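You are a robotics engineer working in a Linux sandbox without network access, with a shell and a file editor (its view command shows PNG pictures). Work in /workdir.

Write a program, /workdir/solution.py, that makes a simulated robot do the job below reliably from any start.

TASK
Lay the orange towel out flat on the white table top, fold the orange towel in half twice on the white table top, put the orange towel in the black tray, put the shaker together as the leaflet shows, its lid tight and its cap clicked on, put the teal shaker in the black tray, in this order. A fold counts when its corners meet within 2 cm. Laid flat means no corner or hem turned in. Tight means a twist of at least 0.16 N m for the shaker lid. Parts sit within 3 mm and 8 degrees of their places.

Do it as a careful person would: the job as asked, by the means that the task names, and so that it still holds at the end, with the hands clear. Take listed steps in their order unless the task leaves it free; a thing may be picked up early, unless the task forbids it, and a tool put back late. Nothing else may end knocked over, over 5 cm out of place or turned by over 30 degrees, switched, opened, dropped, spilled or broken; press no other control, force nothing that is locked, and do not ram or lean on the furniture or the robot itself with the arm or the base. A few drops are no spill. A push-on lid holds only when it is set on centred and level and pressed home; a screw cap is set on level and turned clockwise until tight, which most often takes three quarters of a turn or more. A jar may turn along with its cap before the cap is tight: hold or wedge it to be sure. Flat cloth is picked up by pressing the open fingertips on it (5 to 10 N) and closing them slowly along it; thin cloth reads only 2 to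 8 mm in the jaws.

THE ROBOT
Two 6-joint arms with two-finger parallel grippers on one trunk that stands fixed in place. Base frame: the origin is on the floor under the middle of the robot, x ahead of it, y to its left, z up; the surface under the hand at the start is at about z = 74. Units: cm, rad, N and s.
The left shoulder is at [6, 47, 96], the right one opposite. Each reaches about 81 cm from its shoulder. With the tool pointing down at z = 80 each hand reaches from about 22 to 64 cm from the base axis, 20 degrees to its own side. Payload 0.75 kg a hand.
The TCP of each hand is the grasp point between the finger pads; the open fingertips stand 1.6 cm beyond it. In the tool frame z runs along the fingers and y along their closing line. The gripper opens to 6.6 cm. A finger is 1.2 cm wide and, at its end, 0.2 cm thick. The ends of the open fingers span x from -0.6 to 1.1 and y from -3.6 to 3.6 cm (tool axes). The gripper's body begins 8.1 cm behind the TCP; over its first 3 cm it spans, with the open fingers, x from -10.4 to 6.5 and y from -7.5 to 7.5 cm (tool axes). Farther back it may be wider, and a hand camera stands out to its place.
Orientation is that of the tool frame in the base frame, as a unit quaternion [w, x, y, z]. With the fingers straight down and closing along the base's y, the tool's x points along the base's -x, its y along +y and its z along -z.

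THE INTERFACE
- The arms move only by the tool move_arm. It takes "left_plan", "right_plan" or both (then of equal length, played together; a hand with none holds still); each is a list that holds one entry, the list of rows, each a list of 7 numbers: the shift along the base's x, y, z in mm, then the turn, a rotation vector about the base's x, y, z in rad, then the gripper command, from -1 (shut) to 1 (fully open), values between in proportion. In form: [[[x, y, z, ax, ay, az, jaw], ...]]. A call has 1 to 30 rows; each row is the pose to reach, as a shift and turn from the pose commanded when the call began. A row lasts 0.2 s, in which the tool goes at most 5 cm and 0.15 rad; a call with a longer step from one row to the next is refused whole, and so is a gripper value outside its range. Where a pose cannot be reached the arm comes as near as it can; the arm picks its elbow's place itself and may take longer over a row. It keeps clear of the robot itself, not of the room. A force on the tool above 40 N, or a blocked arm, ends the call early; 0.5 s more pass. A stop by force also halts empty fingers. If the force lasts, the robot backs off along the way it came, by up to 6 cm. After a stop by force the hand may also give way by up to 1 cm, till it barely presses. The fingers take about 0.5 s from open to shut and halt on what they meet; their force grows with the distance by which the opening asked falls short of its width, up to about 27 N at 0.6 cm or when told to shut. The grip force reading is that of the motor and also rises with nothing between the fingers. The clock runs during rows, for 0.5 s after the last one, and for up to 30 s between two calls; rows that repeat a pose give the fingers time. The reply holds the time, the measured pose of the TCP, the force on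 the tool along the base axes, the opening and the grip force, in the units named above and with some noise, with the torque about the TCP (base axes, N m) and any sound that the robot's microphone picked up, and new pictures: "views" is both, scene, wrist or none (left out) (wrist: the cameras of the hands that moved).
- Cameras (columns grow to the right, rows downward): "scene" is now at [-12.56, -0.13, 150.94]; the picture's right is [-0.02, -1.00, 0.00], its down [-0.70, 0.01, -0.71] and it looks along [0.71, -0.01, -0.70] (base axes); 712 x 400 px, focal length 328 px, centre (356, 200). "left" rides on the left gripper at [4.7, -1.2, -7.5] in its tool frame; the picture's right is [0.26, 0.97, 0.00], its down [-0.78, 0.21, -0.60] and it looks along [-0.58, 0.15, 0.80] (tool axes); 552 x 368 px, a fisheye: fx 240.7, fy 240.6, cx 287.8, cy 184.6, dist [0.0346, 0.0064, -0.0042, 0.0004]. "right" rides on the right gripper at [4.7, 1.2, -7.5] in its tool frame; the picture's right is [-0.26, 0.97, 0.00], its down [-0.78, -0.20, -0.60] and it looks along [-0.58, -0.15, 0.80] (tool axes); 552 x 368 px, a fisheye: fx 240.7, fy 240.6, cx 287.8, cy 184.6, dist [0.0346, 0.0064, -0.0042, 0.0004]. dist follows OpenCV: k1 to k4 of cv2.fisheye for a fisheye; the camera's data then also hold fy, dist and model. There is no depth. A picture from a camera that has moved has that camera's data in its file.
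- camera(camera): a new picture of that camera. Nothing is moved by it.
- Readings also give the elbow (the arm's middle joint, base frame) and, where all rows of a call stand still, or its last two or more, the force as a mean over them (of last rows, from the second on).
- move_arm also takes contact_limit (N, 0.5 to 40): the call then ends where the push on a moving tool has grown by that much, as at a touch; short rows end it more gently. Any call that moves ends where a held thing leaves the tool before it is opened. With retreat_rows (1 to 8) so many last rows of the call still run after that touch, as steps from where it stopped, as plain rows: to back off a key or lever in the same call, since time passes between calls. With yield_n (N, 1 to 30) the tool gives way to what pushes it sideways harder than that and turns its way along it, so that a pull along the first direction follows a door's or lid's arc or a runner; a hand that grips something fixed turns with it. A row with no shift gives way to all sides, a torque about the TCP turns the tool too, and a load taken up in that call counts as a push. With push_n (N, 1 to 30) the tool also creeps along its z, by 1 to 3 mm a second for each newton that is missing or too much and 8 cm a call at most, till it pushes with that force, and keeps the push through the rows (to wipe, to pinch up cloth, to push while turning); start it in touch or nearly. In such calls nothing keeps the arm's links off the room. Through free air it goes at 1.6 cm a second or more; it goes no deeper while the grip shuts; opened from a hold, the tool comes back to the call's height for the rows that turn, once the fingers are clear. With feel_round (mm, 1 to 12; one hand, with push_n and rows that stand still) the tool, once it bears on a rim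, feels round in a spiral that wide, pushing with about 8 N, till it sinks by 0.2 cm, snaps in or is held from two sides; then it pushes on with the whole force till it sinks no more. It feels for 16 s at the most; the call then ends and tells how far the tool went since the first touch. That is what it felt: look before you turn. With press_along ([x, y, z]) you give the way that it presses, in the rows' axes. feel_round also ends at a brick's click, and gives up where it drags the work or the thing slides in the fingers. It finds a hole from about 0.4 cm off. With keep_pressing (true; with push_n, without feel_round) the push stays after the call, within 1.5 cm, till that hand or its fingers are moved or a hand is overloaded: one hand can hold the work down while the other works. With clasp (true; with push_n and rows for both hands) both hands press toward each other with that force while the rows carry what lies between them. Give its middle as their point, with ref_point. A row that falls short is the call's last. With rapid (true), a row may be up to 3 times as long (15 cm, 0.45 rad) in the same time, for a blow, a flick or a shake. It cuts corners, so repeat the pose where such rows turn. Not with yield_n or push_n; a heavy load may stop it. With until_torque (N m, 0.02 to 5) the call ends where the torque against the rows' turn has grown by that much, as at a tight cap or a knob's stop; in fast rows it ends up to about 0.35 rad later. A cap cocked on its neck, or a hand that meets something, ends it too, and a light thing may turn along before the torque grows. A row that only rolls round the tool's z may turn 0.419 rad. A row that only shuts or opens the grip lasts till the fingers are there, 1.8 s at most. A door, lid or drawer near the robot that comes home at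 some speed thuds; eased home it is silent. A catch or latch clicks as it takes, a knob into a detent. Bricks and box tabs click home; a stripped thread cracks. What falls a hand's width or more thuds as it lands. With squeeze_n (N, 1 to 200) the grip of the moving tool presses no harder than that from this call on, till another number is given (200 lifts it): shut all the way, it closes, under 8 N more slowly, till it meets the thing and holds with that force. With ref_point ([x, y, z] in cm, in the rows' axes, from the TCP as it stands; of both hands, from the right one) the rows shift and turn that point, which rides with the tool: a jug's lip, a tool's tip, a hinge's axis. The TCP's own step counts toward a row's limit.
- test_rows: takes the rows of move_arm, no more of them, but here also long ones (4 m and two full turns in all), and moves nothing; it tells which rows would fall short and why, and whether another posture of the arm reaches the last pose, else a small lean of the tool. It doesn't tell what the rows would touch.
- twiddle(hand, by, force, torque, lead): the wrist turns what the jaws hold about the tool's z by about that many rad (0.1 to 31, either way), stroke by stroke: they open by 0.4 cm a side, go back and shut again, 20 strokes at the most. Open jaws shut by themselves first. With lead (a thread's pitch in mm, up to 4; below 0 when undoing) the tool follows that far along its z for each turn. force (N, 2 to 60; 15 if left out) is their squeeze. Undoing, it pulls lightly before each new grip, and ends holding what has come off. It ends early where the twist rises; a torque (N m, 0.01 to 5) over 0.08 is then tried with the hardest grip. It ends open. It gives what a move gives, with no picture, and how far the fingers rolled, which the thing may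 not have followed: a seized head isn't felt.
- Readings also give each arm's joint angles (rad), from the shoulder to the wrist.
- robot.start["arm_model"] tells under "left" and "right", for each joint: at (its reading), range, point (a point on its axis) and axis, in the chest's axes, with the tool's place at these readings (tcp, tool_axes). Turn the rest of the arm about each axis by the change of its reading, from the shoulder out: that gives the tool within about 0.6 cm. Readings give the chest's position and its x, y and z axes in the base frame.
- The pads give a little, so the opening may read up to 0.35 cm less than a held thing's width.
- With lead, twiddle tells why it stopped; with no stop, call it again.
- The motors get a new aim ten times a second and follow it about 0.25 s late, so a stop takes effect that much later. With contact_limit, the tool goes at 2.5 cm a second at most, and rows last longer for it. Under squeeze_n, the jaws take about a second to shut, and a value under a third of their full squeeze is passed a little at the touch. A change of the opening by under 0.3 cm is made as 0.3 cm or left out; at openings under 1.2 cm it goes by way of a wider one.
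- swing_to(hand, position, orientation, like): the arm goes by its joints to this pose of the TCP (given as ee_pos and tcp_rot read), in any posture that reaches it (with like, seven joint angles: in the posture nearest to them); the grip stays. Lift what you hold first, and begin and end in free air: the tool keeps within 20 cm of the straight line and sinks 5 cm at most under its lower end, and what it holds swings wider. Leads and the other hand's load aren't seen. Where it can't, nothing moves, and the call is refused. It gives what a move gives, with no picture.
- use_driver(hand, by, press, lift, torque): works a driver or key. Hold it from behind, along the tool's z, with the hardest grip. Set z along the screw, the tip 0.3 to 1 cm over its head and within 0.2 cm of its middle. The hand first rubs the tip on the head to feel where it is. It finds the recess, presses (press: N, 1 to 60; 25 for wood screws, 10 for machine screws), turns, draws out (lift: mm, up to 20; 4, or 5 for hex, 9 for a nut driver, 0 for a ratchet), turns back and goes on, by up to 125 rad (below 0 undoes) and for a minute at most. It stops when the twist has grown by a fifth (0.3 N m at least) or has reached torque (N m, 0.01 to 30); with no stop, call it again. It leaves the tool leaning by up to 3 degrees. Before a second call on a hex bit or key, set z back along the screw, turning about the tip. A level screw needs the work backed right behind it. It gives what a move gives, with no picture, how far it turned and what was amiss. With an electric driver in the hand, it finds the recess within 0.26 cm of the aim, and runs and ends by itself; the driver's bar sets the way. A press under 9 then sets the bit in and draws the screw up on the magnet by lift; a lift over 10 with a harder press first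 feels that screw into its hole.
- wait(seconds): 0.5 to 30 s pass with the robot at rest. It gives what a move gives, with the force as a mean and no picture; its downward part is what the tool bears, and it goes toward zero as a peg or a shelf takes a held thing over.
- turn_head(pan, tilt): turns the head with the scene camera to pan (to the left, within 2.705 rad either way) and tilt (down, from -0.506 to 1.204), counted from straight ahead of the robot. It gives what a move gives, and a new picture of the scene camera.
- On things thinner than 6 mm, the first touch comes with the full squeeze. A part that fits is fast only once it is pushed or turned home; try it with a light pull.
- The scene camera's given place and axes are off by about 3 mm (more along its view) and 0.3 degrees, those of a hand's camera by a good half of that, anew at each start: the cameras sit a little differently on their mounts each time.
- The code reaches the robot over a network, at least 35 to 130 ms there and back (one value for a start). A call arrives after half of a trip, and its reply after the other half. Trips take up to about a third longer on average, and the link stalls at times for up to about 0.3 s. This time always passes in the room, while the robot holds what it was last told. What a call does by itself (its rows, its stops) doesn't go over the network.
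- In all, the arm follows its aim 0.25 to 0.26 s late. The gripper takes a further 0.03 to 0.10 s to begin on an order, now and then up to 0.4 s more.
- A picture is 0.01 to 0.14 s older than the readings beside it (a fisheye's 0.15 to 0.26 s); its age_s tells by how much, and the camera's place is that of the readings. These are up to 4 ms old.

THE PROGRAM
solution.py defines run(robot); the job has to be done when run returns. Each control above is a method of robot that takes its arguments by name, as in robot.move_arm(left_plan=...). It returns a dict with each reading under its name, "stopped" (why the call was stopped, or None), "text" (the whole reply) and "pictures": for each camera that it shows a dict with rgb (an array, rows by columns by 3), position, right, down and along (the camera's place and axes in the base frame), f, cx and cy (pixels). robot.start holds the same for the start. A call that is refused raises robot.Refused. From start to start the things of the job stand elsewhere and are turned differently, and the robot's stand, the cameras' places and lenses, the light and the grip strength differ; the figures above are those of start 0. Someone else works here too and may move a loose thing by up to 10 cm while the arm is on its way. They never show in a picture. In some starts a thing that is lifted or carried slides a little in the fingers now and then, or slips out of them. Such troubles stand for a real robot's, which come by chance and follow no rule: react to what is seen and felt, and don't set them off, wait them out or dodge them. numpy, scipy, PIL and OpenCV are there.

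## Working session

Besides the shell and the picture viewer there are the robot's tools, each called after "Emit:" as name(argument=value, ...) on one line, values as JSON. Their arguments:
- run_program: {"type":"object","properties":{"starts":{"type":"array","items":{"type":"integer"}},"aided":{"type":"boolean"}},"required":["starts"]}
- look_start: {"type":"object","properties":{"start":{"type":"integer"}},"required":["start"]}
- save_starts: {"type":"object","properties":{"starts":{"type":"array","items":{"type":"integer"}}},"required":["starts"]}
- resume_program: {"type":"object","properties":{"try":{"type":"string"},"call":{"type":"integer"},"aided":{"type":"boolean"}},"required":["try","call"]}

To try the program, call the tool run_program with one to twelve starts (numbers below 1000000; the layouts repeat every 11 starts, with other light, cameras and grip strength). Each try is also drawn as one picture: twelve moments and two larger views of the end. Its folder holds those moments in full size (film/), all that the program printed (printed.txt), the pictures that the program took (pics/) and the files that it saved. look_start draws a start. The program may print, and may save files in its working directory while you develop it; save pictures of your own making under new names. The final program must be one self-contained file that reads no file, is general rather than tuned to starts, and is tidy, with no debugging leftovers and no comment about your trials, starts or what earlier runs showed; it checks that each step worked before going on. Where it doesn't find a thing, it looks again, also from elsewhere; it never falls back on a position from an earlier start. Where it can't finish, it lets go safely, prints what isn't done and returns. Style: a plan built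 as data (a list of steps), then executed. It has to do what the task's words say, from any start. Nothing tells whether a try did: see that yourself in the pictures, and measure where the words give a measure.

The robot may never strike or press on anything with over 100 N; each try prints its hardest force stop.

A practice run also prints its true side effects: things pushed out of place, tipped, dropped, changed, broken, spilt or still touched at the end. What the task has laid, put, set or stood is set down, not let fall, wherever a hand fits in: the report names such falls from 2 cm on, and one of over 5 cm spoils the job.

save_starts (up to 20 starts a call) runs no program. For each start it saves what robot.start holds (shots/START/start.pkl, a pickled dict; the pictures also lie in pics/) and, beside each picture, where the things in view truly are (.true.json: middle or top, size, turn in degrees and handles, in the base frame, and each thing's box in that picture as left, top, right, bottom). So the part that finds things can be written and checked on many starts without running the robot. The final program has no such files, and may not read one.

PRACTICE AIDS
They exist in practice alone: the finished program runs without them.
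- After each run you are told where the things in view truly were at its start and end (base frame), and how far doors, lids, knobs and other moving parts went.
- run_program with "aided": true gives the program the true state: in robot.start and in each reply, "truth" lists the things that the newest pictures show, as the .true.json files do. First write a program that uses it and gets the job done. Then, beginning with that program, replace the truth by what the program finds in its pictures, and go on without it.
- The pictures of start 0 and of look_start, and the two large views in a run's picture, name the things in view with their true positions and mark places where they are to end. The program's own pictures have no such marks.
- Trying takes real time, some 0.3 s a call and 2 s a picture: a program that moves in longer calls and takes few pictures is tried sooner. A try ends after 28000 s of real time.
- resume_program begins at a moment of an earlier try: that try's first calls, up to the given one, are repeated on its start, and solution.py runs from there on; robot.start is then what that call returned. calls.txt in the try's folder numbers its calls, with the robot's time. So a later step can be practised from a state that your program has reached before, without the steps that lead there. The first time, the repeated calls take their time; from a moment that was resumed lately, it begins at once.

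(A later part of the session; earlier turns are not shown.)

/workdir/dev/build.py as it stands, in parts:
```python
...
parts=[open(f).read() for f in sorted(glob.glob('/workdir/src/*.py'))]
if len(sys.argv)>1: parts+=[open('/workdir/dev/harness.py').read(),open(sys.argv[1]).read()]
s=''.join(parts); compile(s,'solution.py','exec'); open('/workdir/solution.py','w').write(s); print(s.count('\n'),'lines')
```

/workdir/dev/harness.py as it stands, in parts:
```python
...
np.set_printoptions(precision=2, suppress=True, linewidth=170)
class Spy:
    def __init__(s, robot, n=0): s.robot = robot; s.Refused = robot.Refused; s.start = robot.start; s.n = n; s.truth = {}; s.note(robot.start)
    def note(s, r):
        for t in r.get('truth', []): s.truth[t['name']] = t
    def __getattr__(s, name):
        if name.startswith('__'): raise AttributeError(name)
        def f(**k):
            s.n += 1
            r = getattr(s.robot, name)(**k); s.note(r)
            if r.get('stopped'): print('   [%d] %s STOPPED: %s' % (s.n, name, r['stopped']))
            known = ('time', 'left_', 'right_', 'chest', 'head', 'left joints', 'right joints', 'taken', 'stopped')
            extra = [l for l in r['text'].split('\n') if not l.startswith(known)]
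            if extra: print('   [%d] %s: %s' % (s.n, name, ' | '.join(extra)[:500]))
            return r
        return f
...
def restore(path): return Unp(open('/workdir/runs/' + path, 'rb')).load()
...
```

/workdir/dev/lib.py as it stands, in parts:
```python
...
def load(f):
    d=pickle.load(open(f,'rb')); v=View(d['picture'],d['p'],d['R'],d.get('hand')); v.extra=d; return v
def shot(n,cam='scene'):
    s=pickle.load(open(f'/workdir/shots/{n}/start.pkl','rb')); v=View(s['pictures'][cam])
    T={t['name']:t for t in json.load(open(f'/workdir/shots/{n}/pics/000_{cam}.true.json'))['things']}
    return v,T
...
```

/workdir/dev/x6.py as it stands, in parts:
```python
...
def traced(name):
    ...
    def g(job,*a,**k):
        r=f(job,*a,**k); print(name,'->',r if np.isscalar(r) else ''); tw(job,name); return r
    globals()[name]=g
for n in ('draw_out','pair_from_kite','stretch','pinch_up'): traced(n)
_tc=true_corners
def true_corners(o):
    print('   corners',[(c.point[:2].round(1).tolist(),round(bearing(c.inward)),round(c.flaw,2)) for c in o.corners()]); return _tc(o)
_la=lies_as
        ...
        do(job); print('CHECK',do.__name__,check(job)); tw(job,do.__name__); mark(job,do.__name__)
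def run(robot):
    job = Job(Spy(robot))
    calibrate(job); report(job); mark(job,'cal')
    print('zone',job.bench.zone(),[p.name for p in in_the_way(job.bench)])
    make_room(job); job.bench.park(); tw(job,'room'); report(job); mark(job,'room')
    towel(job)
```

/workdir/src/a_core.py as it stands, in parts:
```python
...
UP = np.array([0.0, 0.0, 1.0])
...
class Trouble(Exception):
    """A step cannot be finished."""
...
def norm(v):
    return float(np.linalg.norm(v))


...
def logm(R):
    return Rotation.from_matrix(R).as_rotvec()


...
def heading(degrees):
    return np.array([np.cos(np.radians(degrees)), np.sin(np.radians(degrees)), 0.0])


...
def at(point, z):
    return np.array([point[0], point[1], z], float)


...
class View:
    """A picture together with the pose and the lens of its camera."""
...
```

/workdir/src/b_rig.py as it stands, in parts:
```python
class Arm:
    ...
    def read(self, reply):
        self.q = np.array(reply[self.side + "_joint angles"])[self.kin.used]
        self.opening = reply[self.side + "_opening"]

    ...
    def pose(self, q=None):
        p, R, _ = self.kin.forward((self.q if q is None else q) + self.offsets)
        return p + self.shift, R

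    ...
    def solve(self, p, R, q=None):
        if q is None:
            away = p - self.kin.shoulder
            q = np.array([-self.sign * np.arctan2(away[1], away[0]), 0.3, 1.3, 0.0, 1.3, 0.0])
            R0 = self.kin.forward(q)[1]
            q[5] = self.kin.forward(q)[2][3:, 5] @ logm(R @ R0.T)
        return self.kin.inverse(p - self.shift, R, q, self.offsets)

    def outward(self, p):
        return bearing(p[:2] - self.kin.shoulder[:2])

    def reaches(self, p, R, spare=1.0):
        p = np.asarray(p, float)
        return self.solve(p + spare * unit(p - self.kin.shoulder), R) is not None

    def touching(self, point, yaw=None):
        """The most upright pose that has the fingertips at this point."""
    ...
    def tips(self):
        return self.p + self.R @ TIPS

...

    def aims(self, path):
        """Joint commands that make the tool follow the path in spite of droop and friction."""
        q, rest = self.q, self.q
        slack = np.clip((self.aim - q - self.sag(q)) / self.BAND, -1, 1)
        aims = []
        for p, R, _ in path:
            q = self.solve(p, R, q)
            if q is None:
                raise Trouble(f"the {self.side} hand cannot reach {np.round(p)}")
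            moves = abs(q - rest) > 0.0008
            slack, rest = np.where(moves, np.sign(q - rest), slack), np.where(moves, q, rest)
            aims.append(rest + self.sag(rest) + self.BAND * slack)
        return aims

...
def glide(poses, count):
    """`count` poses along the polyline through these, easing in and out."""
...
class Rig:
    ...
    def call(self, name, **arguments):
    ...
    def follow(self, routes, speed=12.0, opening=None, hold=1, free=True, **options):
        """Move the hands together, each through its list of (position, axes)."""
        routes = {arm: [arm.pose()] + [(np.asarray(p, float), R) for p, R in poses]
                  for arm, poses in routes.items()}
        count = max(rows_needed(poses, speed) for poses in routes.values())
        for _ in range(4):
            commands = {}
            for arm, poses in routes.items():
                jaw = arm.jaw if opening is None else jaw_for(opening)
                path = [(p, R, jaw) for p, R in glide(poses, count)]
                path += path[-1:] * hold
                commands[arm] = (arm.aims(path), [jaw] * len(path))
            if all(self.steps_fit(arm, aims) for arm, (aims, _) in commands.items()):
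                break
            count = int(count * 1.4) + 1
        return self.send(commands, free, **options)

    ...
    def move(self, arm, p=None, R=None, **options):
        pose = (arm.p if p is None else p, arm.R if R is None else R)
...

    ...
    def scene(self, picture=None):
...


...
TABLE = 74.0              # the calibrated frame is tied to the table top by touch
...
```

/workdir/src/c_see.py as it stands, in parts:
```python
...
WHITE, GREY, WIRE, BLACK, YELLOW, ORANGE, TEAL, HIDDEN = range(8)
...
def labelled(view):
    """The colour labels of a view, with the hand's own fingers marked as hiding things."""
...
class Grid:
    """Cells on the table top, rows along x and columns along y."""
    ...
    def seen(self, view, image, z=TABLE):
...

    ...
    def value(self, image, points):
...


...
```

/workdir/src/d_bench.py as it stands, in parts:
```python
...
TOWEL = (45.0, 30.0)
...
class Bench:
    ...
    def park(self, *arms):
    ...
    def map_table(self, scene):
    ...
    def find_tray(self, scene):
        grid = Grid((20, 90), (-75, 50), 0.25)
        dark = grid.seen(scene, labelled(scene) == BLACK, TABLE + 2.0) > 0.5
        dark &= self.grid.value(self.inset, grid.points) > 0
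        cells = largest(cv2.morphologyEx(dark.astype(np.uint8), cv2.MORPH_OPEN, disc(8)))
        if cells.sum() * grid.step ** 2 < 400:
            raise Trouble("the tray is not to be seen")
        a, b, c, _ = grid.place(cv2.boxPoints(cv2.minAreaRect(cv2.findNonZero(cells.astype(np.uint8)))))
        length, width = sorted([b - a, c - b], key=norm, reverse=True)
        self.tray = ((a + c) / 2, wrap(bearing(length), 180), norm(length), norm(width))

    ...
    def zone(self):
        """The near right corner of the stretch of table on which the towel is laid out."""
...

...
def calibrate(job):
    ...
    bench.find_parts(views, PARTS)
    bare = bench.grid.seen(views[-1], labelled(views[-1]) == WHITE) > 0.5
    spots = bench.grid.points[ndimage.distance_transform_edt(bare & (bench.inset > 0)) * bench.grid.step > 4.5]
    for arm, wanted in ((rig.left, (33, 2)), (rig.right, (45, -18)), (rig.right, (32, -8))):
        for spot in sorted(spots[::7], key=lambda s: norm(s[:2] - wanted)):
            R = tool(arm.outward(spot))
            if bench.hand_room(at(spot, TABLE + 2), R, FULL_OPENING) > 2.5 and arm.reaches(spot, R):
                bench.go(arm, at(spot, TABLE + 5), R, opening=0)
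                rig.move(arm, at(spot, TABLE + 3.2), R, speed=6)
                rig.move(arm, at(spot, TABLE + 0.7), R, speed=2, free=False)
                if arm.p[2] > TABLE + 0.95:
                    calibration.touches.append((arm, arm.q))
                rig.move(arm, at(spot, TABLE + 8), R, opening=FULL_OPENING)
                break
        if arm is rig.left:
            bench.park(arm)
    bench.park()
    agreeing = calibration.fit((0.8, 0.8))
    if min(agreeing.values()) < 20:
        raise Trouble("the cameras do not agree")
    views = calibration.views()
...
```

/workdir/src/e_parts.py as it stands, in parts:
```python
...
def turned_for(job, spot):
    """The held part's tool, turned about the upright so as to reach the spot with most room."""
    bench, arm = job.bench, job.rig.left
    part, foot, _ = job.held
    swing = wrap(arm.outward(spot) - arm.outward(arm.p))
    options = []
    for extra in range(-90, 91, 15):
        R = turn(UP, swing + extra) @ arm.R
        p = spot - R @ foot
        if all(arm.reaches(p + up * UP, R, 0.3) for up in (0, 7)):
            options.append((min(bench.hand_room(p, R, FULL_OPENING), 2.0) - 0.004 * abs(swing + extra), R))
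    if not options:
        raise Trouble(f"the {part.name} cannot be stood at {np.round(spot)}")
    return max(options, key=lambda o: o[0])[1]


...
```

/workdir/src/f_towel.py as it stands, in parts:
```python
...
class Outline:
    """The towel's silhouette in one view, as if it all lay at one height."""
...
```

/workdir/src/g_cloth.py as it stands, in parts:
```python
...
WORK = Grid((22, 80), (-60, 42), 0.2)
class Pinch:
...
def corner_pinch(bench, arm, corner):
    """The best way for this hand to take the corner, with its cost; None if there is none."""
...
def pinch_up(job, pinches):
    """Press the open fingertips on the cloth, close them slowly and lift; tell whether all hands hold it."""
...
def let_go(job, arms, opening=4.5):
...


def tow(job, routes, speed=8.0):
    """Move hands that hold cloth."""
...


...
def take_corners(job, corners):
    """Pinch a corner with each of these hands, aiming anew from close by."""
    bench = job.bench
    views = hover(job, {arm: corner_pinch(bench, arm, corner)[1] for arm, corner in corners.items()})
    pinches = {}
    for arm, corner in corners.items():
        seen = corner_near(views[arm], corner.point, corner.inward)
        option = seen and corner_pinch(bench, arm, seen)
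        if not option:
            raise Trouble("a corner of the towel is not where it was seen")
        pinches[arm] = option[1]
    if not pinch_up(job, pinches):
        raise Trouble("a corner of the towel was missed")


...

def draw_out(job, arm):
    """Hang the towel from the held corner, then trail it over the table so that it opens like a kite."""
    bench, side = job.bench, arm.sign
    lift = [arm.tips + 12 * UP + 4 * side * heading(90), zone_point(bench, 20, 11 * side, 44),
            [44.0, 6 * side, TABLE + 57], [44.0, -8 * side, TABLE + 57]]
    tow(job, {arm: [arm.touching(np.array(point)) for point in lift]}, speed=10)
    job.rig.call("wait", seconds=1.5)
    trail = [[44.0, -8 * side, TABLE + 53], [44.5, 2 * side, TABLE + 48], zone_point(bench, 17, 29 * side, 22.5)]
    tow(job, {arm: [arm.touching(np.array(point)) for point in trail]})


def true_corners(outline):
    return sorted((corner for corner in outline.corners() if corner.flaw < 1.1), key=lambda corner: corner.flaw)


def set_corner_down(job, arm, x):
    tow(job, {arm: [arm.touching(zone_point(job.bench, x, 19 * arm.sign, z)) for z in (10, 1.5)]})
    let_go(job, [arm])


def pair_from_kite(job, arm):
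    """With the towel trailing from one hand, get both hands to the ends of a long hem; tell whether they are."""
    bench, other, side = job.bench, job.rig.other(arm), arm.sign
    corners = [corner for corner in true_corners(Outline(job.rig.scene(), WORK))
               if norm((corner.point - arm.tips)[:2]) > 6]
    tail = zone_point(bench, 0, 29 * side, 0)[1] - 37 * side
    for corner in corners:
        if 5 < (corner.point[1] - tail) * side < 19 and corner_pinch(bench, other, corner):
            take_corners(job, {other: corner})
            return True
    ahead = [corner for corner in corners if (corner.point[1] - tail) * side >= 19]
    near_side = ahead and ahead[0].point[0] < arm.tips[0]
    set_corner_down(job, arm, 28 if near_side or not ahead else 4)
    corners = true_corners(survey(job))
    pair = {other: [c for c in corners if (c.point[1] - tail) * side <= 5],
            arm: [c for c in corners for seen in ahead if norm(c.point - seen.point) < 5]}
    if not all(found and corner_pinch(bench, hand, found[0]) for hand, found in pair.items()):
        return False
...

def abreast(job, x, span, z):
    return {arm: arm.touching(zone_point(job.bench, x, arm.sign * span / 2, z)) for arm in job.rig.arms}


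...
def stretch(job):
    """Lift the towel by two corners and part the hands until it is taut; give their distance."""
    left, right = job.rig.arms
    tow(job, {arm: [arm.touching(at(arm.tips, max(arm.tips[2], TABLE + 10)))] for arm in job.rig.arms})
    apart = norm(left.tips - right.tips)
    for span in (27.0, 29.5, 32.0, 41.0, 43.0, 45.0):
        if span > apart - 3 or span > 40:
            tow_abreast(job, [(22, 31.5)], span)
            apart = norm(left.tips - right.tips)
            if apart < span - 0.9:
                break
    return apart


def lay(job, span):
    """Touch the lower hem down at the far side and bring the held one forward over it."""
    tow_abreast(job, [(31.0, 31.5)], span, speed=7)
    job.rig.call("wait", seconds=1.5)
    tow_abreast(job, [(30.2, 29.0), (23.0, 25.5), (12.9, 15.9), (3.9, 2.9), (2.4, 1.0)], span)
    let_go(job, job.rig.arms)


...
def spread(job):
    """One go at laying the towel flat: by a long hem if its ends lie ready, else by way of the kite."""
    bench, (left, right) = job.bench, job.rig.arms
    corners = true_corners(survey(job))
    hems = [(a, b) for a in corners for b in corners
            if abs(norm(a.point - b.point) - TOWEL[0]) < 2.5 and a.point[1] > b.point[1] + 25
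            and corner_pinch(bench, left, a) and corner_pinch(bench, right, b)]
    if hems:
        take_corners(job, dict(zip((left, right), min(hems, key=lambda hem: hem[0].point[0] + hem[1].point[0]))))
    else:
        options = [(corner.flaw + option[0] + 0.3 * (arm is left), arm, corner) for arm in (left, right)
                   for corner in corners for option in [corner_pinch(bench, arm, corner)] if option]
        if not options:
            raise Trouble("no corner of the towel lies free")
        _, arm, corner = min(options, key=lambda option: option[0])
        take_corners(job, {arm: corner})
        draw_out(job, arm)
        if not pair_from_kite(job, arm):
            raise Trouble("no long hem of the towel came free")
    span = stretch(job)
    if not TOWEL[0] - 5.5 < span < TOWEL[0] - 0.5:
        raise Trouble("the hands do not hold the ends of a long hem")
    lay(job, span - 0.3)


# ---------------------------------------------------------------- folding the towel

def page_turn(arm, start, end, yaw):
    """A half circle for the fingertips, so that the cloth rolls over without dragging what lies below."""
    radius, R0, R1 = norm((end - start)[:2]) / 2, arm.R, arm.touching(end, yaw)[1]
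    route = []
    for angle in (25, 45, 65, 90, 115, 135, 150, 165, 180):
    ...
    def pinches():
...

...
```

View /workdir/tmp/m.png

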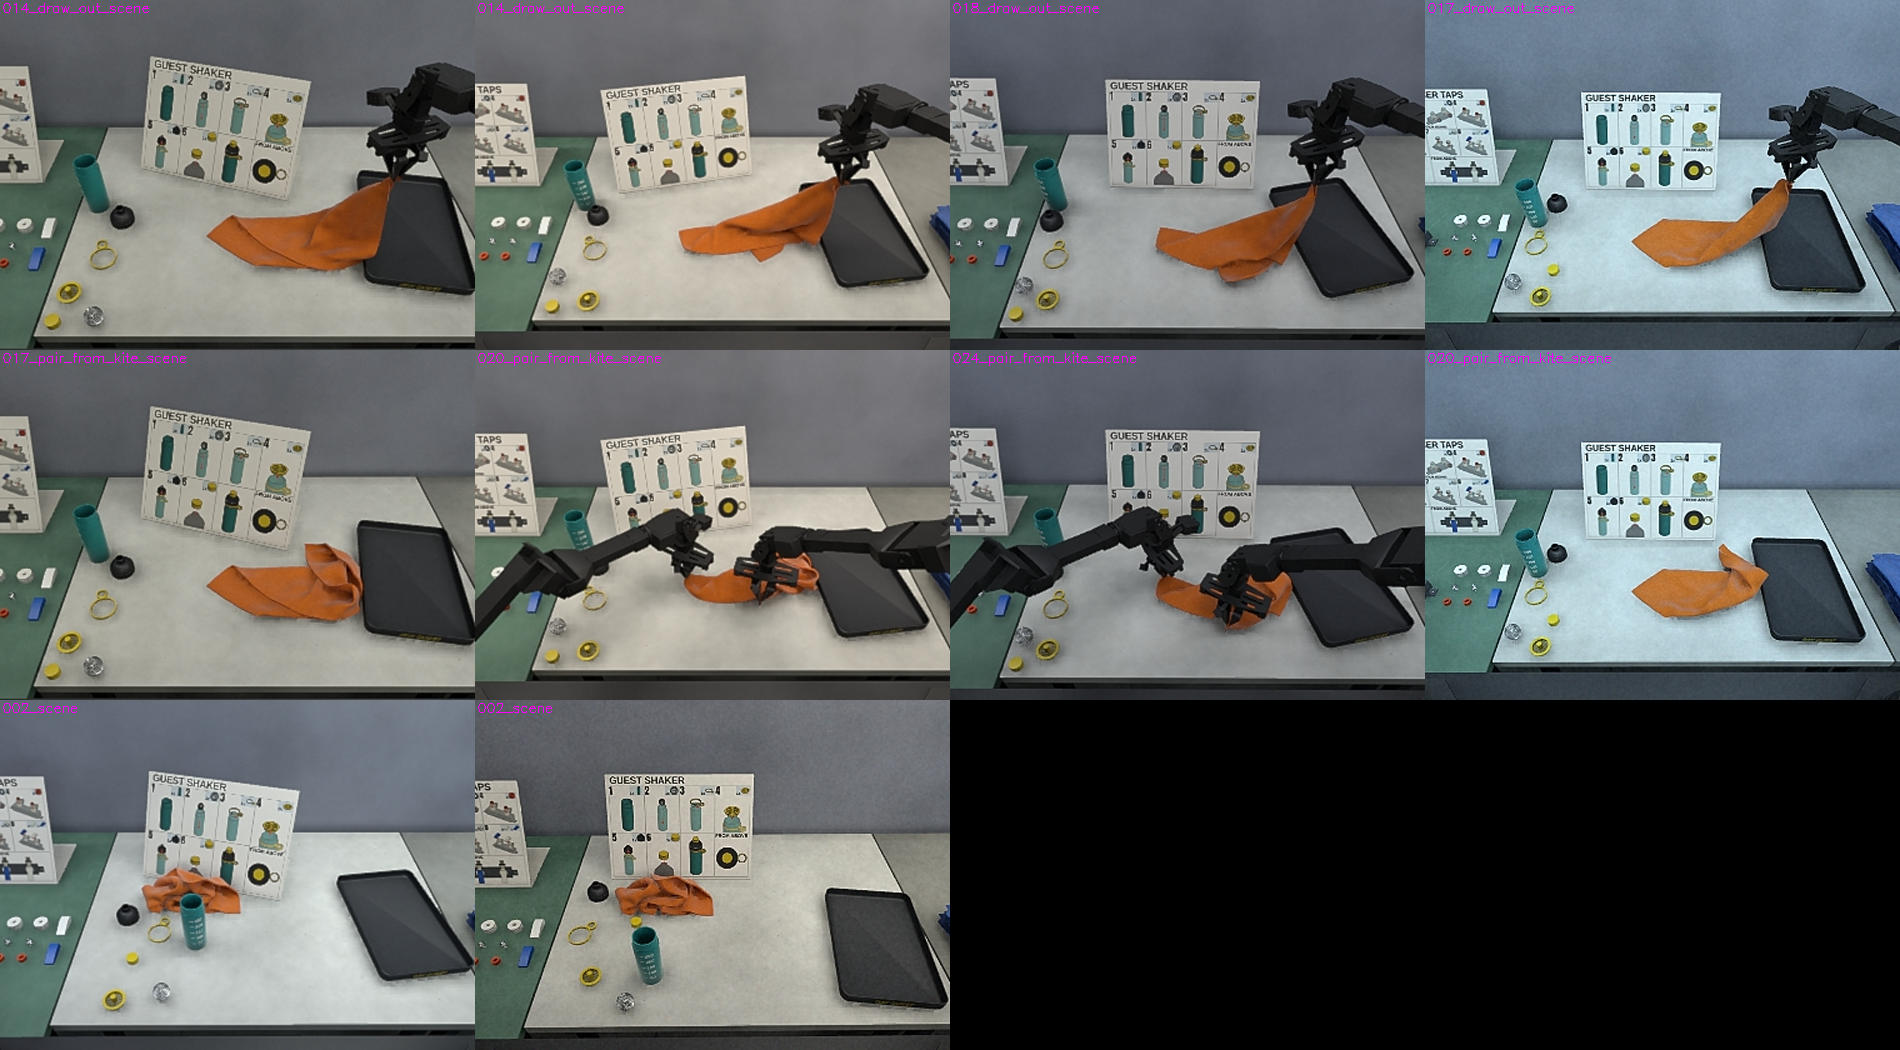

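```bash
cd /workdir
python3 - <<'E'
def sub(f,a,b,c=1):
    s=open(f).read(); assert s.count(a)>=1,(f,a); open(f,'w').write(s.replace(a,b,c))
sub('src/b_rig.py','''    def aims(self, path):''','''    def route(self, poses):
        """From here through these poses, with wide turns led the way round that the wrist allows."""
        route = [self.pose()]
        for p, R in poses:
            p, (p0, R0) = np.asarray(p, float), route[-1]
            if norm(logm(R @ R0.T)) > 1.4:
                q0, q1 = self.solve(p0, R0), self.solve(p, R)
                if q0 is not None and q1 is not None and abs(q1[5] - q0[5]) > 2.4:
                    route.append(((p0 + p) / 2, self.pose((q0 + q1) / 2)[1]))
            route.append((p, R))
        return route

    def aims(self, path):''')
sub('src/b_rig.py','''        routes = {arm: [arm.pose()] + [(np.asarray(p, float), R) for p, R in poses]
                  for arm, poses in routes.items()}
''','''        routes = {arm: arm.route(poses) for arm, poses in routes.items()}
''')
sub('src/e_parts.py','''        if all(arm.reaches(p + up * UP, R, 0.3) for up in (0, 7)):
            options''','''        if -R[:, 0] @ heading(arm.outward(spot)) > -0.5 and all(arm.reaches(p + up * UP, R, 0.3) for up in (0, 7)):
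            options''')
sub('src/d_bench.py','''        grid = Grid((20, 90), (-75, 50), 0.25)
        dark = grid.seen(scene, labelled(scene) == BLACK, TABLE + 2.0) > 0.5
        dark &= self.grid.value(self.inset, grid.points) > 0
''','''        grid = Grid((self.grid.points[..., 0][self.inset > 0].min(), 90), (-75, 50), 0.25)
        light = scene.rgb.max(2)
        dark = (light < 0.5 * np.median(light[labelled(scene) == WHITE])) & (np.ptp(scene.rgb, axis=2) < 40)
        dark = grid.seen(scene, dark, TABLE + 2.0) > 0.5
''')
sub('src/d_bench.py','''                rig.move(arm, at(spot, TABLE + 3.2), R, speed=6)
                rig.move(arm, at(spot, TABLE + 0.7), R, speed=2, free=False)
                if arm.p[2] > TABLE + 0.95:
                    calibration.touches.append((arm, arm.q))
''','''                for z in TABLE + np.arange(2.8, -0.5, -0.7):
                    rig.move(arm, at(spot, z), R, speed=3, free=False)
                    if arm.p[2] > z + 0.45:
                        calibration.touches.append((arm, arm.q))
                        break
''')
s=open('src/g_cloth.py').read()
a=s.index('def draw_out'); b=s.index('def abreast')
s=s[:a]+'''def true_corners(outline):
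    return sorted((corner for corner in outline.corners() if corner.flaw < 1.15), key=lambda corner: corner.flaw)


def draw_out(job, arm, twist):
    """Hang the towel from the held corner and trail it over the table, where it opens like a kite.

    Give the corner at the other end of the held corner's long hem, if it has come to lie free.
    """
    bench, side = job.bench, arm.sign
    hang, way = at((bench.zone()[0] + 8, -12 * side), TABLE), heading(70 * side)

    def over(along, up):
        point = hang + along * way + up * UP
        return arm.touching(point, arm.outward(point) + twist * side)

    first = at(arm.tips + 4 * side * heading(90), max(arm.tips[2] + 12, TABLE + 14))
    tow(job, {arm: [arm.touching(first), over(22, 46), over(12, 57), over(0, 57)]}, speed=11)
    job.rig.call("wait", seconds=1.5)
    tow(job, {arm: [over(0, 53), over(10, 47.5), over(38, 21)]})
    corners = [corner for corner in true_corners(Outline(job.rig.scene(), WORK))
               if 12 < (corner.point - hang) @ way < 27 and corner_pinch(bench, job.rig.other(arm), corner)]
    return corners[0] if corners else None


'''+s[b:]
s=s.replace("for span in (27.0, 29.5, 32.0, 41.0, 43.0, 45.0):\n        if span > apart - 3 or span > 40:","for span in (26.0, 28.5, 33.0, 37.0, 40.5, 42.5, 44.5, 46.0):\n        if span > min(apart - 3, 40):")
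s=s.replace('''until it is taut; give their distance."""''','''until it is taut; tell whether they hold a long hem."""''')
s=s.replace('''                break
    return apart
''','''                break
    print('apart', apart)
    return TOWEL[0] - 6 < apart < TOWEL[0] - 0.5
''')
s=s.replace('''def lay(job, span):
    """Touch the lower hem down at the far side and bring the held one forward over it."""
''','''def lay(job):
    """Touch the lower hem down at the far side and bring the held one forward over it."""
    span = norm(job.rig.left.tips - job.rig.right.tips) - 0.2
''')
s=s.replace('''    """Pinch a corner with each of these hands, aiming anew from close by."""''','''    """Pinch a corner with each of these hands, aiming anew from close by; tell whether they hold."""''')
s=s.replace('''        if not option:
            raise Trouble("a corner of the towel is not where it was seen")
        pinches[arm] = option[1]
    if not pinch_up(job, pinches):
        raise Trouble("a corner of the towel was missed")
''','''        if not option:
            return False
        pinches[arm] = option[1]
    return pinch_up(job, pinches)
''')
a=s.index('    if hems:\n'); b=s.index('# ---------------------------------------------------------------- folding the towel')
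s=s[:a]+'''    if hems:
        ends = min(hems, key=lambda hem: hem[0].point[0] + hem[1].point[0])
        if take_corners(job, dict(zip((left, right), ends))) and stretch(job):
            return lay(job)
        raise Trouble("the ends of the hem were missed")
    options = [(corner.flaw + option[0] + 0.3 * (arm is left), arm, corner) for arm in (left, right)
               for corner in corners for option in [corner_pinch(bench, arm, corner)] if option]
    if not options:
        raise Trouble("no corner of the towel lies free")
    _, arm, corner = min(options, key=lambda option: option[0])
    other = job.rig.other(arm)
    if not take_corners(job, {arm: corner}):
        raise Trouble("the corner of the towel was missed")
    for twist in (30, 70, -10, 100, -60):
        corner = draw_out(job, arm, twist)
        if corner is not None:
            if take_corners(job, {other: corner}) and stretch(job):
                return lay(job)
            let_go(job, [other])
            bench.park(other)
    raise Trouble("no long hem of the towel came free")


'''+s[b:]
open('src/g_cloth.py','w').write(s)
s=open('dev/harness.py').read()
s=s.replace("class Spy:","import builtins\nLOG=open('log.txt','w',buffering=1) if os.path.basename(os.getcwd())!='workdir' else None\ndef print(*a,**k): builtins.print(*a,file=LOG,**k)\nclass Spy:",1).replace("'taken', 'stopped')","'taken', 'stopped', 'stops so far')")
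open('dev/harness.py','w').write(s)
s=open('dev/x6.py').read()
s=s.replace("'draw_out','pair_from_kite',","'draw_out',").replace("r if np.isscalar(r) else ''","r if np.isscalar(r) or r is None else r.point").replace("round(c.flaw,2)","float(round(c.flaw,2))")
s=s.replace("def run(robot):","def run(robot):\n    try: main(robot)\n    except Exception: print(traceback.format_exc()); builtins.print(traceback.format_exc().splitlines()[-1])\ndef main(robot):")
open('dev/x6.py','w').write(s)
E
cat > tmp/o.py <<'E'
exec(open('/workdir/dev/lib.py').read())
exec(open('/workdir/dev/harness.py').read())
job,n=restore('013_start4/ck_cal.pkl'); b=job.bench
for k in (0,1,3,5,7,9):
    f=sorted(glob.glob(f'runs/022_start{k}/pics/*scene*.png'))[1]; d=json.load(open(f[:-4]+'.json'))
    if k==0: print(f,d.keys())
    v0,T=shot(k); pic=dict(v0.picture); pic['rgb']=cv2.imread(f)[:,:,::-1]
    for key in ('position','right','down','along'): pic[key]=d.get(key,d.get('camera',{}).get(key))
    b.map_table(View(pic)); t=T['black tray']; print(k,b.tray,t.get('top') or t['centre'],t['yaw'], b.zone())
rig=job.rig
for tw_ in (30,70,-10,100,-60):
  for arm in rig.arms:
    side=arm.sign; hang, way = at((37.3, -12 * side), TABLE), heading(70 * side)
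    def over(along, up):
        point = hang + along * way + up * UP
        return arm.touching(point, arm.outward(point) + tw_ * side)
    P=[over(22, 46), over(12, 57), over(0, 57),over(0, 53), over(10, 47.5), over(38, 21)]
    arm.q=arm.solve(*P[0])
    try: A=arm.aims([(p,R,0) for p,R in glide(P,80)]); ok=np.abs(np.diff(A,axis=0)).max()
    except Trouble as e: ok=e
    print(tw_,arm.side,[round(np.degrees(np.arccos(-R[2,2]))) for p,R in P],ok)
E
python3 dev/build.py dev/x6.py; python3 tmp/o.py
```

```text
1630 lines
runs/022_start0/pics/002_scene.png dict_keys(['position', 'right', 'down', 'along', 'f', 'cx', 'cy', 'age_s'])
0 (array([ 51.73, -42.87,  74.  ]), -9.926247983733845, 36.93863941832469, 24.059372354232163) [52.1, -42.5, 74.4] -99.0 [ 29. -25.  74.]
1 (array([ 50.45, -40.4 ,  74.  ]), 7.045762750516573, 36.13237561903433, 23.749072261703184) [50.9, -41.2, 75.4] -83.0 [ 29.25 -24.25  74.  ]
3 (array([ 49.76, -38.94,  74.  ]), 12.994622729970814, 35.865087601444735, 24.059966501958126) [50.7, -39.1, 74.4] -77.0 [ 28.75 -21.25  74.  ]
5 (array([ 53.72, -44.16,  74.  ]), 7.125009697694253, 36.68326991582887, 24.62089812804271) [53.4, -43.9, 75.4] -83.0 [ 29.5 -25.5  74. ]
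7 (array([ 44.19, -43.06,  74.  ]), -6.188616096936244, 33.04425438081537, 23.863128494224895) [46.1, -43.7, 74.4] -97.0 [ 28.75 -25.5   74.  ]
9 (array([ 45.56, -40.62,  74.  ]), -1.7357038369253814, 34.11313209995102, 23.59522986980413) [47.0, -41.1, 75.4] -92.0 [ 29.  -25.5  74. ]
30 left [36, 69, 84, 75, 51, 0] 0.05435223693875724
30 right [39, 69, 84, 75, 51, 0] 0.05415482441760311
70 left [36, 69, 84, 75, 51, 0] 0.05405131555394527
70 right [36, 69, 84, 75, 51, 0] 0.05419095939449936
-10 left [39, 69, 84, 75, 51, 0] 0.05404133256797761
-10 right [39, 69, 84, 75, 51, 0] 0.054204441963213945
100 left [36, 66, 84, 75, 51, 0] 0.055298055388625866
100 right [36, 69, 84, 75, 51, 0] 0.05389631023101482
-60 left [36, 69, 84, 75, 51, 0] 0.054063176099575116
-60 right [39, 69, 84, 75, 51, 0] 0.05381681509320413
```

Emit:
run_program(starts=[0,1,2,5,6,7,8,10], aided=true)

```text
start 0: the program ran to its end; ended at 230 s after 125 calls; force stops 0; side effects: none; picture: runs/023_start0/film.png
truly, at the start (base frame, cm): orange towel middle [62.5, 12.7, 76.5], its own corners [[65.9, 21.6, 74.3], [59.9, 7.1, 74.3], [56.5, -2.1, 74.3], [67.2, 23.5, 74.3]], 24% lying open; white table top top [59.5, -9.0, 74.0], turned -90.0 degrees; black tray top [52.1, -42.5, 74.4], turned -99.0 degrees; teal shaker middle [49.6, 15.8, 81.5], turned -106.0 degrees; whisk ball middle [41.0, 9.6, 75.8], turned -88.0 degrees; yellow strainer middle [34.0, 34.8, 75.1], turned -79.0 degrees; carry ring middle [44.3, 30.1, 74.4], turned 16.0 degrees; shaker lid middle [54.9, 27.5, 76.3], turned 87.0 degrees; spout cap middle [35.7, 11.7, 74.8], turned 89.0 degrees; blue tap lever middle [42.7, 44.7, 74.8], turned -90.0 degrees; white tap lever middle [51.7, 44.7,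 74.8], turned -90.0 degrees; orange seal cup middle [41.5, 51.8, 74.6], turned -90.0 degrees; coil spring middle [46.5, 51.7, 74.7], turned -90.0 degrees; screw bonnet middle [52.5, 50.8, 74.8], turned 90.0 degrees
truly, at the end (base frame, cm): orange towel middle [62.5, 12.7, 76.5], its own corners [[65.9, 21.6, 74.3], [59.9, 7.1, 74.3], [56.5, -2.1, 74.3], [67.2, 23.5, 74.3]], 24% lying open; white table top top [59.5, -9.0, 74.0], turned -90.0 degrees; black tray top [52.1, -42.5, 74.4], turned -99.0 degrees; teal shaker middle [59.9, 34.2, 81.5], turned -111.0 degrees; whisk ball middle [27.7, 28.2, 75.8], turned -83.0 degrees; yellow strainer middle [34.0, 34.8, 75.1], turned -79.0 degrees; carry ring middle [44.3, 30.1, 74.4], turned 16.0 degrees; shaker lid middle [54.9, 27.5, 76.3], turned 87.0 degrees; spout cap middle [33.9, 24.7, 74.8], turned 130.0 degrees; orange seal cup middle [41.5, 57.3, 74.6], turned -90.0 degrees; orange seal cup middle [41.5, 51.8, 74.6], turned -90.0 degrees; folded blue t-shirt middle [44.5, -72.7, 79.2], turned -90.0 degrees; blue tap lever middle [42.7, 44.7, 74.8], turned -90.0 degrees; folded blue t-shirt middle [44.5, -73.2, 77.1], turned -89.0 degrees; folded blue t-shirt middle [44.5, -72.7, 75.0], turned -91.0 degrees; screw bonnet middle [52.5, 57.8, 74.8], turned 90.0 degrees
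<run_path>.Trouble: no corner of the towel lies free

start 1: the program ran to its end; ended at 369 s after 167 calls; force stops 0; side effects: guest towel is still touched; picture: runs/023_start1/film.png
truly, at the start (base frame, cm): orange towel middle [62.4, 12.2, 76.4], its own corners [[65.6, 22.9, 74.3], [59.7, 7.6, 74.3], [52.9, -2.4, 74.3], [67.5, 23.6, 78.5]], 29% lying open; white table top top [59.5, -9.0, 74.0], turned -90.0 degrees; black tray top [50.9, -41.2, 74.4], turned -83.0 degrees; teal shaker middle [37.6, 13.9, 81.5], turned -70.0 degrees; whisk ball middle [44.9, 15.8, 75.8], turned -97.0 degrees; yellow strainer middle [29.0, 27.5, 75.1], turned -95.0 degrees; carry ring middle [44.7, 30.0, 74.4], turned 34.0 degrees; shaker lid middle [55.2, 30.7, 76.3], turned 71.0 degrees; spout cap middle [53.3, 20.9, 74.8], turned 96.0 degrees; blue tap lever middle [42.7, 44.7, 74.8], turned -90.0 degrees; black tray middle [50.9, -41.2, 75.4], turned -83.0 degrees
truly, at the end (base frame, cm): orange towel middle [46.3, -9.9, 77.8], its own corners [[43.1, 13.5, 74.4], [36.7, -19.2, 74.3], [50.6, -24.5, 96.6], [47.8, -3.0, 74.3]], 39% lying open; white table top top [59.5, -9.0, 74.0], turned -90.0 degrees; black tray top [50.9, -41.2, 74.4], turned -83.0 degrees; teal shaker middle [60.2, 35.1, 81.5], turned -66.0 degrees; whisk ball middle [34.4, 36.1, 75.8], turned -95.0 degrees; yellow strainer middle [29.0, 27.5, 75.1], turned -95.0 degrees; carry ring middle [44.7, 30.0, 74.4], turned 34.0 degrees; shaker lid middle [55.2, 30.7, 76.3], turned 71.0 degrees; spout cap middle [27.6, 35.6, 74.8], turned 97.0 degrees; black tray middle [50.9, -41.2, 75.4], turned -83.0 degrees; orange seal cup middle [41.5, 57.3, 74.6], turned -90.0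 degrees; orange seal cup middle [41.5, 51.8, 74.6], turned -90.0 degrees; blue tap lever middle [42.7, 44.7, 74.8], turned -90.0 degrees; coil spring middle [46.5, 57.2, 74.7], turned -90.0 degrees; coil spring middle [46.5, 51.7, 74.7], turned -90.0 degrees; screw bonnet middle [52.5, 57.8, 74.8], turned 90.0 degrees
<run_path>.Trouble: no long hem of the towel came free

start 2: the program ran to its end; ended at 365 s after 186 calls; force stops 0; side effects: none; picture: runs/023_start2/film.png
truly, at the start (base frame, cm): orange towel middle [62.3, 12.7, 76.6], its own corners [[65.9, 21.6, 74.3], [59.9, 7.1, 74.3], [56.5, -2.1, 74.3], [67.8, 22.6, 75.3]], 23% lying open; white table top top [59.5, -9.0, 74.0], turned -90.0 degrees; black tray top [56.2, -45.7, 74.4], turned -88.0 degrees; teal shaker middle [47.0, 10.4, 81.5], turned -54.0 degrees; whisk ball middle [38.8, 8.2, 75.8], turned -98.0 degrees; yellow strainer middle [35.0, 29.1, 75.1], turned -82.0 degrees; carry ring middle [47.4, 30.8, 74.4], turned 14.0 degrees; shaker lid middle [60.6, 28.3, 76.3], turned 106.0 degrees; spout cap middle [44.4, 18.6, 74.8], turned 104.0 degrees; blue tap lever middle [42.7, 44.7, 74.8], turned -90.0 degrees
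truly, at the end (base frame, cm): orange towel middle [38.5, 1.0, 74.7], its own corners [[50.9, 23.4, 74.3], [30.5, 0.7, 74.3], [30.8, -25.5, 74.5], [30.1, 16.2, 78.9]], 61% lying open; white table top top [59.5, -9.0, 74.0], turned -90.0 degrees; black tray top [56.2, -45.7, 74.4], turned -88.0 degrees; teal shaker middle [56.2, 35.1, 81.5], turned -74.0 degrees; whisk ball middle [27.8, 34.9, 75.8], turned -91.0 degrees; yellow strainer middle [35.0, 29.1, 75.1], turned -82.0 degrees; carry ring middle [47.4, 30.8, 74.4], turned 14.0 degrees; shaker lid middle [60.6, 28.3, 76.3], turned 106.0 degrees; spout cap middle [29.4, 27.5, 74.8], turned 95.0 degrees; blue tap lever middle [42.7, 44.7, 74.8], turned -90.0 degrees; black tray middle [56.2, -45.7, 75.4], turned -88.0 degrees; white tap lever middle [51.7, 44.7, 74.8], turned -90.0 degrees; orange seal cup middle [41.5, 51.8, 74.6], turned -90.0 degrees; screw bonnet middle [52.5, 50.8, 74.8], turned 90.0 degrees; orange seal cup middle [41.5, 57.3, 74.6], turned -90.0 degrees
<run_path>.Trouble: a corner of the towel is not where it was seen

start 5: the program ran to its end; ended at 398 s after 175 calls; force stops 0; side effects: guest towel is still touched; picture: runs/023_start5/film.png
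truly, at the start (base frame, cm): orange towel middle [62.4, 12.7, 76.5], its own corners [[65.9, 21.6, 74.3], [59.9, 7.1, 74.3], [56.5, -2.1, 74.3], [67.2, 23.3, 74.3]], 24% lying open; white table top top [59.5, -9.0, 74.0], turned -90.0 degrees; black tray top [53.4, -43.9, 74.4], turned -83.0 degrees; teal shaker middle [46.9, 9.5, 81.5], turned -69.0 degrees; whisk ball middle [31.6, 16.2, 75.8], turned -83.0 degrees; yellow strainer middle [30.2, 26.7, 75.1], turned -68.0 degrees; carry ring middle [50.7, 18.9, 74.4], turned -14.0 degrees; shaker lid middle [55.1, 28.3, 76.3], turned 77.0 degrees; spout cap middle [41.3, 24.6, 74.8], turned 93.0 degrees; black tray middle [53.4, -43.9, 75.4], turned -83.0 degrees
truly, at the end (base frame, cm): orange towel middle [44.9, -10.5, 77.4], its own corners [[41.5, 14.0, 74.5], [35.3, -19.3, 75.4], [50.1, -24.3, 96.7], [47.0, -4.5, 74.3]], 45% lying open; white table top top [59.5, -9.0, 74.0], turned -90.0 degrees; black tray top [53.4, -43.9, 74.4], turned -83.0 degrees; teal shaker middle [60.6, 34.6, 81.5], turned -69.0 degrees; whisk ball middle [28.0, 34.8, 75.8], turned -77.0 degrees; yellow strainer middle [30.2, 26.7, 75.1], turned -68.0 degrees; carry ring middle [47.4, 32.5, 74.4], turned -16.0 degrees; shaker lid middle [55.1, 28.3, 76.3], turned 77.0 degrees; spout cap middle [41.3, 24.6, 74.8], turned 93.0 degrees; black tray middle [53.4, -43.9, 75.4], turned -83.0 degrees; orange seal cup middle [41.5, 57.3, 74.6], turned -90.0 degrees; orange seal cup middle [41.5, 51.8, 74.6], turned -90.0 degrees; blue tap lever middle [42.7, 44.7, 74.8], turned -90.0 degrees; shaker leaflet middle [75.8, 4.4, 87.3], turned -105.0 degrees; screw bonnet middle [52.5, 57.8, 74.8], turned 90.0 degrees; screw bonnet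 middle [52.5, 50.8, 74.8], turned 90.0 degrees
<run_path>.Trouble: no long hem of the towel came free

start 6: the program ran to its end; ended at 419 s after 199 calls; force stops 0; side effects: guest towel is still touched; picture: runs/023_start6/film.png
truly, at the start (base frame, cm): orange towel middle [62.5, 12.7, 76.5], its own corners [[65.9, 21.6, 74.3], [59.9, 7.1, 74.3], [56.5, -2.1, 74.3], [67.2, 23.5, 74.3]], 24% lying open; white table top top [59.5, -9.0, 74.0], turned -90.0 degrees; black tray top [59.6, -39.9, 74.4], turned -86.0 degrees; teal shaker middle [50.9, 14.9, 81.5], turned -68.0 degrees; whisk ball middle [34.8, 9.5, 75.8], turned -126.0 degrees; yellow strainer middle [40.7, 34.2, 75.1], turned -69.0 degrees; carry ring middle [51.5, 25.1, 74.4], turned -1.0 degrees; shaker lid middle [63.5, 32.0, 76.3], turned 53.0 degrees; spout cap middle [42.3, 23.1, 74.8], turned 67.0 degrees; orange seal cup middle [41.5, 57.3, 74.6], turned -90.0 degrees; orange seal cup middle [41.5, 51.8, 74.6], turned -90.0 degrees; screw bonnet middle [52.5, 57.8, 74.8], turned 90.0 degrees; coil spring middle [46.5, 51.7, 74.7], turned -90.0 degrees; tap body middle [51.8, 90.8, 77.2], turned -90.0 degrees; valve stem middle [43.0, 96.7, 78.1], turned -90.0 degrees; screw bonnet middle [52.5, 50.8, 74.8], turned 90.0 degrees
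truly, at the end (base frame, cm): orange towel middle [45.9, -10.2, 77.4], its own corners [[40.6, 14.1, 74.3], [36.5, -18.5, 75.0], [50.0, -25.0, 96.7], [47.0, -3.5, 74.3]], 44% lying open; white table top top [59.5, -9.0, 74.0], turned -90.0 degrees; black tray top [59.6, -39.9, 74.4], turned -86.0 degrees; teal shaker middle [55.5, 33.5, 81.5], turned -60.0 degrees; whisk ball middle [47.3, 28.9, 75.8], turned -83.0 degrees; yellow strainer middle [40.7, 34.2, 75.1], turned -69.0 degrees; carry ring middle [32.4, 29.0, 74.4], turned 5.0 degrees; shaker lid middle [63.5, 32.0, 76.3], turned 53.0 degrees; spout cap middle [48.0, 36.5, 74.8], turned 72.0 degrees; black tray middle [59.6, -39.9, 75.4], turned -86.0 degrees; orange seal cup middle [41.5, 57.3, 74.6], turned -90.0 degrees; orange seal cup middle [41.5, 51.8, 74.6], turned -90.0 degrees; blue tap lever middle [42.7, 44.7, 74.8], turned -90.0 degrees; screw bonnet middle [52.5, 57.8, 74.8], turned 90.0 degrees; screw bonnet middle [52.5, 50.8, 74.8], turned 90.0 degrees; white tap lever middle [51.7, 44.7, 74.8], turned -90.0 degrees
<run_path>.Trouble: no long hem of the towel came free

start 7: the program ran to its end; ended at 238 s after 127 calls; force stops 0; side effects: none; picture: runs/023_start7/film.png
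truly, at the start (base frame, cm): orange towel middle [62.5, 12.7, 76.5], its own corners [[65.9, 21.6, 74.3], [59.9, 7.1, 74.3], [56.5, -2.1, 74.3], [67.2, 23.5, 74.3]], 24% lying open; white table top top [59.5, -9.0, 74.0], turned -90.0 degrees; black tray top [46.1, -43.7, 74.4], turned -97.0 degrees; teal shaker middle [37.5, 13.1, 81.5], turned -81.0 degrees; whisk ball middle [29.5, 18.0, 75.8], turned -103.0 degrees; yellow strainer middle [36.9, 27.5, 75.1], turned -66.0 degrees; carry ring middle [50.6, 32.4, 74.4], turned -37.0 degrees; shaker lid middle [65.0, 31.1, 76.3], turned 123.0 degrees; spout cap middle [53.6, 18.7, 74.8], turned 100.0 degrees; blue tap lever middle [42.7, 44.7, 74.8], turned -90.0 degrees
truly, at the end (base frame, cm): orange towel middle [62.5, 12.7, 76.5], its own corners [[65.9, 21.6, 74.3], [59.9, 7.1, 74.3], [56.5, -2.1, 74.3], [67.2, 23.5, 74.3]], 24% lying open; white table top top [59.5, -9.0, 74.0], turned -90.0 degrees; black tray top [46.1, -43.7, 74.4], turned -97.0 degrees; teal shaker middle [59.0, 35.0, 81.5], turned -76.0 degrees; whisk ball middle [29.3, 26.0, 75.8], turned -105.0 degrees; yellow strainer middle [36.9, 27.5, 75.1], turned -66.0 degrees; carry ring middle [50.6, 32.4, 74.4], turned -37.0 degrees; shaker lid middle [65.0, 31.1, 76.3], turned 123.0 degrees; spout cap middle [27.7, 32.8, 74.8], turned 94.0 degrees; orange seal cup middle [41.5, 57.3, 74.6], turned -90.0 degrees; orange seal cup middle [41.5, 51.8, 74.6], turned -90.0 degrees; blue tap lever middle [42.7, 44.7, 74.8], turned -90.0 degrees; coil spring middle [46.5, 51.7, 74.7], turned -90.0 degrees; folded blue t-shirt middle [44.5, -72.7, 79.2], turned -90.0 degrees; folded blue t-shirt middle [44.5, -73.2, 77.1], turned -89.0 degrees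; black tray middle [46.1, -43.7, 75.4], turned -97.0 degrees
<run_path>.Trouble: no corner of the towel lies free

start 8: the program ran to its end; ended at 75 s after 37 calls; force stops 0; side effects: none; picture: runs/023_start8/film.png
truly, at the start (base frame, cm): orange towel middle [62.3, 12.7, 76.5], its own corners [[65.9, 21.6, 74.3], [59.9, 7.1, 74.3], [56.4, -2.1, 74.3], [67.7, 22.7, 74.3]], 23% lying open; white table top top [59.5, -9.0, 74.0], turned -90.0 degrees; black tray top [46.0, -38.6, 74.4], turned -83.0 degrees; teal shaker middle [50.2, 12.2, 81.5], turned -94.0 degrees; whisk ball middle [33.1, 11.9, 75.8], turned -61.0 degrees; yellow strainer middle [34.8, 28.4, 75.1], turned -75.0 degrees; carry ring middle [45.8, 30.5, 74.4], turned -28.0 degrees; shaker lid middle [57.3, 29.5, 76.3], turned 76.0 degrees; spout cap middle [46.1, 18.9, 74.8], turned 68.0 degrees; tap body middle [51.8, 90.8, 77.2], turned -90.0 degrees; valve stem middle [43.0, 96.7, 78.1], turned -90.0 degrees; orange seal cup middle [41.5, 57.3, 74.6], turned -90.0 degrees; coil spring middle [46.5, 57.2, 74.7], turned -90.0 degrees; tap body middle [51.8, 98.8, 77.2], turned -90.0 degrees; screw bonnet middle [52.5, 57.8, 74.8], turned 90.0 degrees; valve stem middle [43.0, 101.2, 78.1], turned -90.0 degrees
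truly, at the end (base frame, cm): orange towel middle [62.3, 12.7, 76.5], its own corners [[65.9, 21.6, 74.3], [59.9, 7.1, 74.3], [56.4, -2.1, 74.3], [67.7, 22.7, 74.3]], 23% lying open; white table top top [59.5, -9.0, 74.0], turned -90.0 degrees; black tray top [46.0, -38.6, 74.4], turned -83.0 degrees; teal shaker middle [50.2, 12.2, 81.5], turned -94.0 degrees; whisk ball middle [33.1, 11.9, 75.8], turned -61.0 degrees; yellow strainer middle [34.8, 28.4, 75.1], turned -75.0 degrees; carry ring middle [45.8, 30.5, 74.4], turned -28.0 degrees; shaker lid middle [57.3, 29.5, 76.3], turned 76.0 degrees; spout cap middle [46.1, 18.9, 74.8], turned 68.0 degrees; orange seal cup middle [41.5, 57.3, 74.6], turned -90.0 degrees; blue tap lever middle [42.7, 44.7, 74.8], turned -90.0 degrees; folded blue t-shirt middle [44.5, -72.7, 79.2], turned -90.0 degrees; folded blue t-shirt middle [44.5, -73.2, 77.1], turned -89.0 degrees; folded blue t-shirt middle [44.5, -72.7, 75.0], turned -91.0 degrees; black tray middle [46.0, -38.6, 75.4], turned -83.0 degrees; screw bonnet middle [52.5, 57.8, 74.8], turned 90.0 degrees
<run_path>.Trouble: the tray is not to be seen

start 10: the program ran to its end; ended at 419 s after 190 calls; force stops 0; side effects: guest towel is still touched; picture: runs/023_start10/film.png
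truly, at the start (base frame, cm): orange towel middle [62.5, 12.7, 76.5], its own corners [[65.9, 21.6, 74.3], [59.9, 7.1, 74.3], [56.5, -2.1, 74.3], [67.2, 23.5, 74.3]], 24% lying open; white table top top [59.5, -9.0, 74.0], turned -90.0 degrees; black tray top [49.9, -41.2, 74.4], turned -97.0 degrees; teal shaker middle [44.3, 12.9, 81.5], turned -69.0 degrees; whisk ball middle [36.9, 22.1, 75.8], turned -103.0 degrees; yellow strainer middle [44.3, 30.7, 75.1], turned -95.0 degrees; carry ring middle [53.5, 25.0, 74.4], turned -10.0 degrees; shaker lid middle [65.9, 32.3, 76.3], turned 58.0 degrees; spout cap middle [32.7, 11.9, 74.8], turned 91.0 degrees; black tray middle [49.9, -41.2, 75.4], turned -97.0 degrees; blue tap lever middle [42.7, 44.7, 74.8], turned -90.0 degrees
truly, at the end (base frame, cm): orange towel middle [45.5, -9.1, 77.3], its own corners [[40.3, 16.4, 74.3], [47.4, -17.3, 74.5], [49.5, -23.0, 96.4], [35.5, -8.2, 75.1]], 40% lying open; white table top top [59.5, -9.0, 74.0], turned -90.0 degrees; black tray top [49.9, -41.2, 74.4], turned -97.0 degrees; teal shaker middle [58.5, 35.6, 81.5], turned -71.0 degrees; whisk ball middle [50.3, 36.3, 75.8], turned -68.0 degrees; yellow strainer middle [44.3, 30.7, 75.1], turned -95.0 degrees; carry ring middle [32.1, 31.5, 74.4], turned -17.0 degrees; shaker lid middle [65.9, 32.3, 76.3], turned 58.0 degrees; spout cap middle [40.3, 36.9, 74.8], turned 158.0 degrees; black tray middle [49.9, -41.2, 75.4], turned -97.0 degrees; orange seal cup middle [41.5, 57.3, 74.6], turned -90.0 degrees; orange seal cup middle [41.5, 51.8, 74.6], turned -90.0 degrees; blue tap lever middle [42.7, 44.7, 74.8], turned -90.0 degrees; coil spring middle [46.5, 51.7, 74.7], turned -90.0 degrees; screw bonnet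 middle [52.5, 57.8, 74.8], turned 90.0 degrees; screw bonnet middle [52.5, 50.8, 74.8], turned 90.0 degrees
<run_path>.Trouble: no long hem of the towel came free
```

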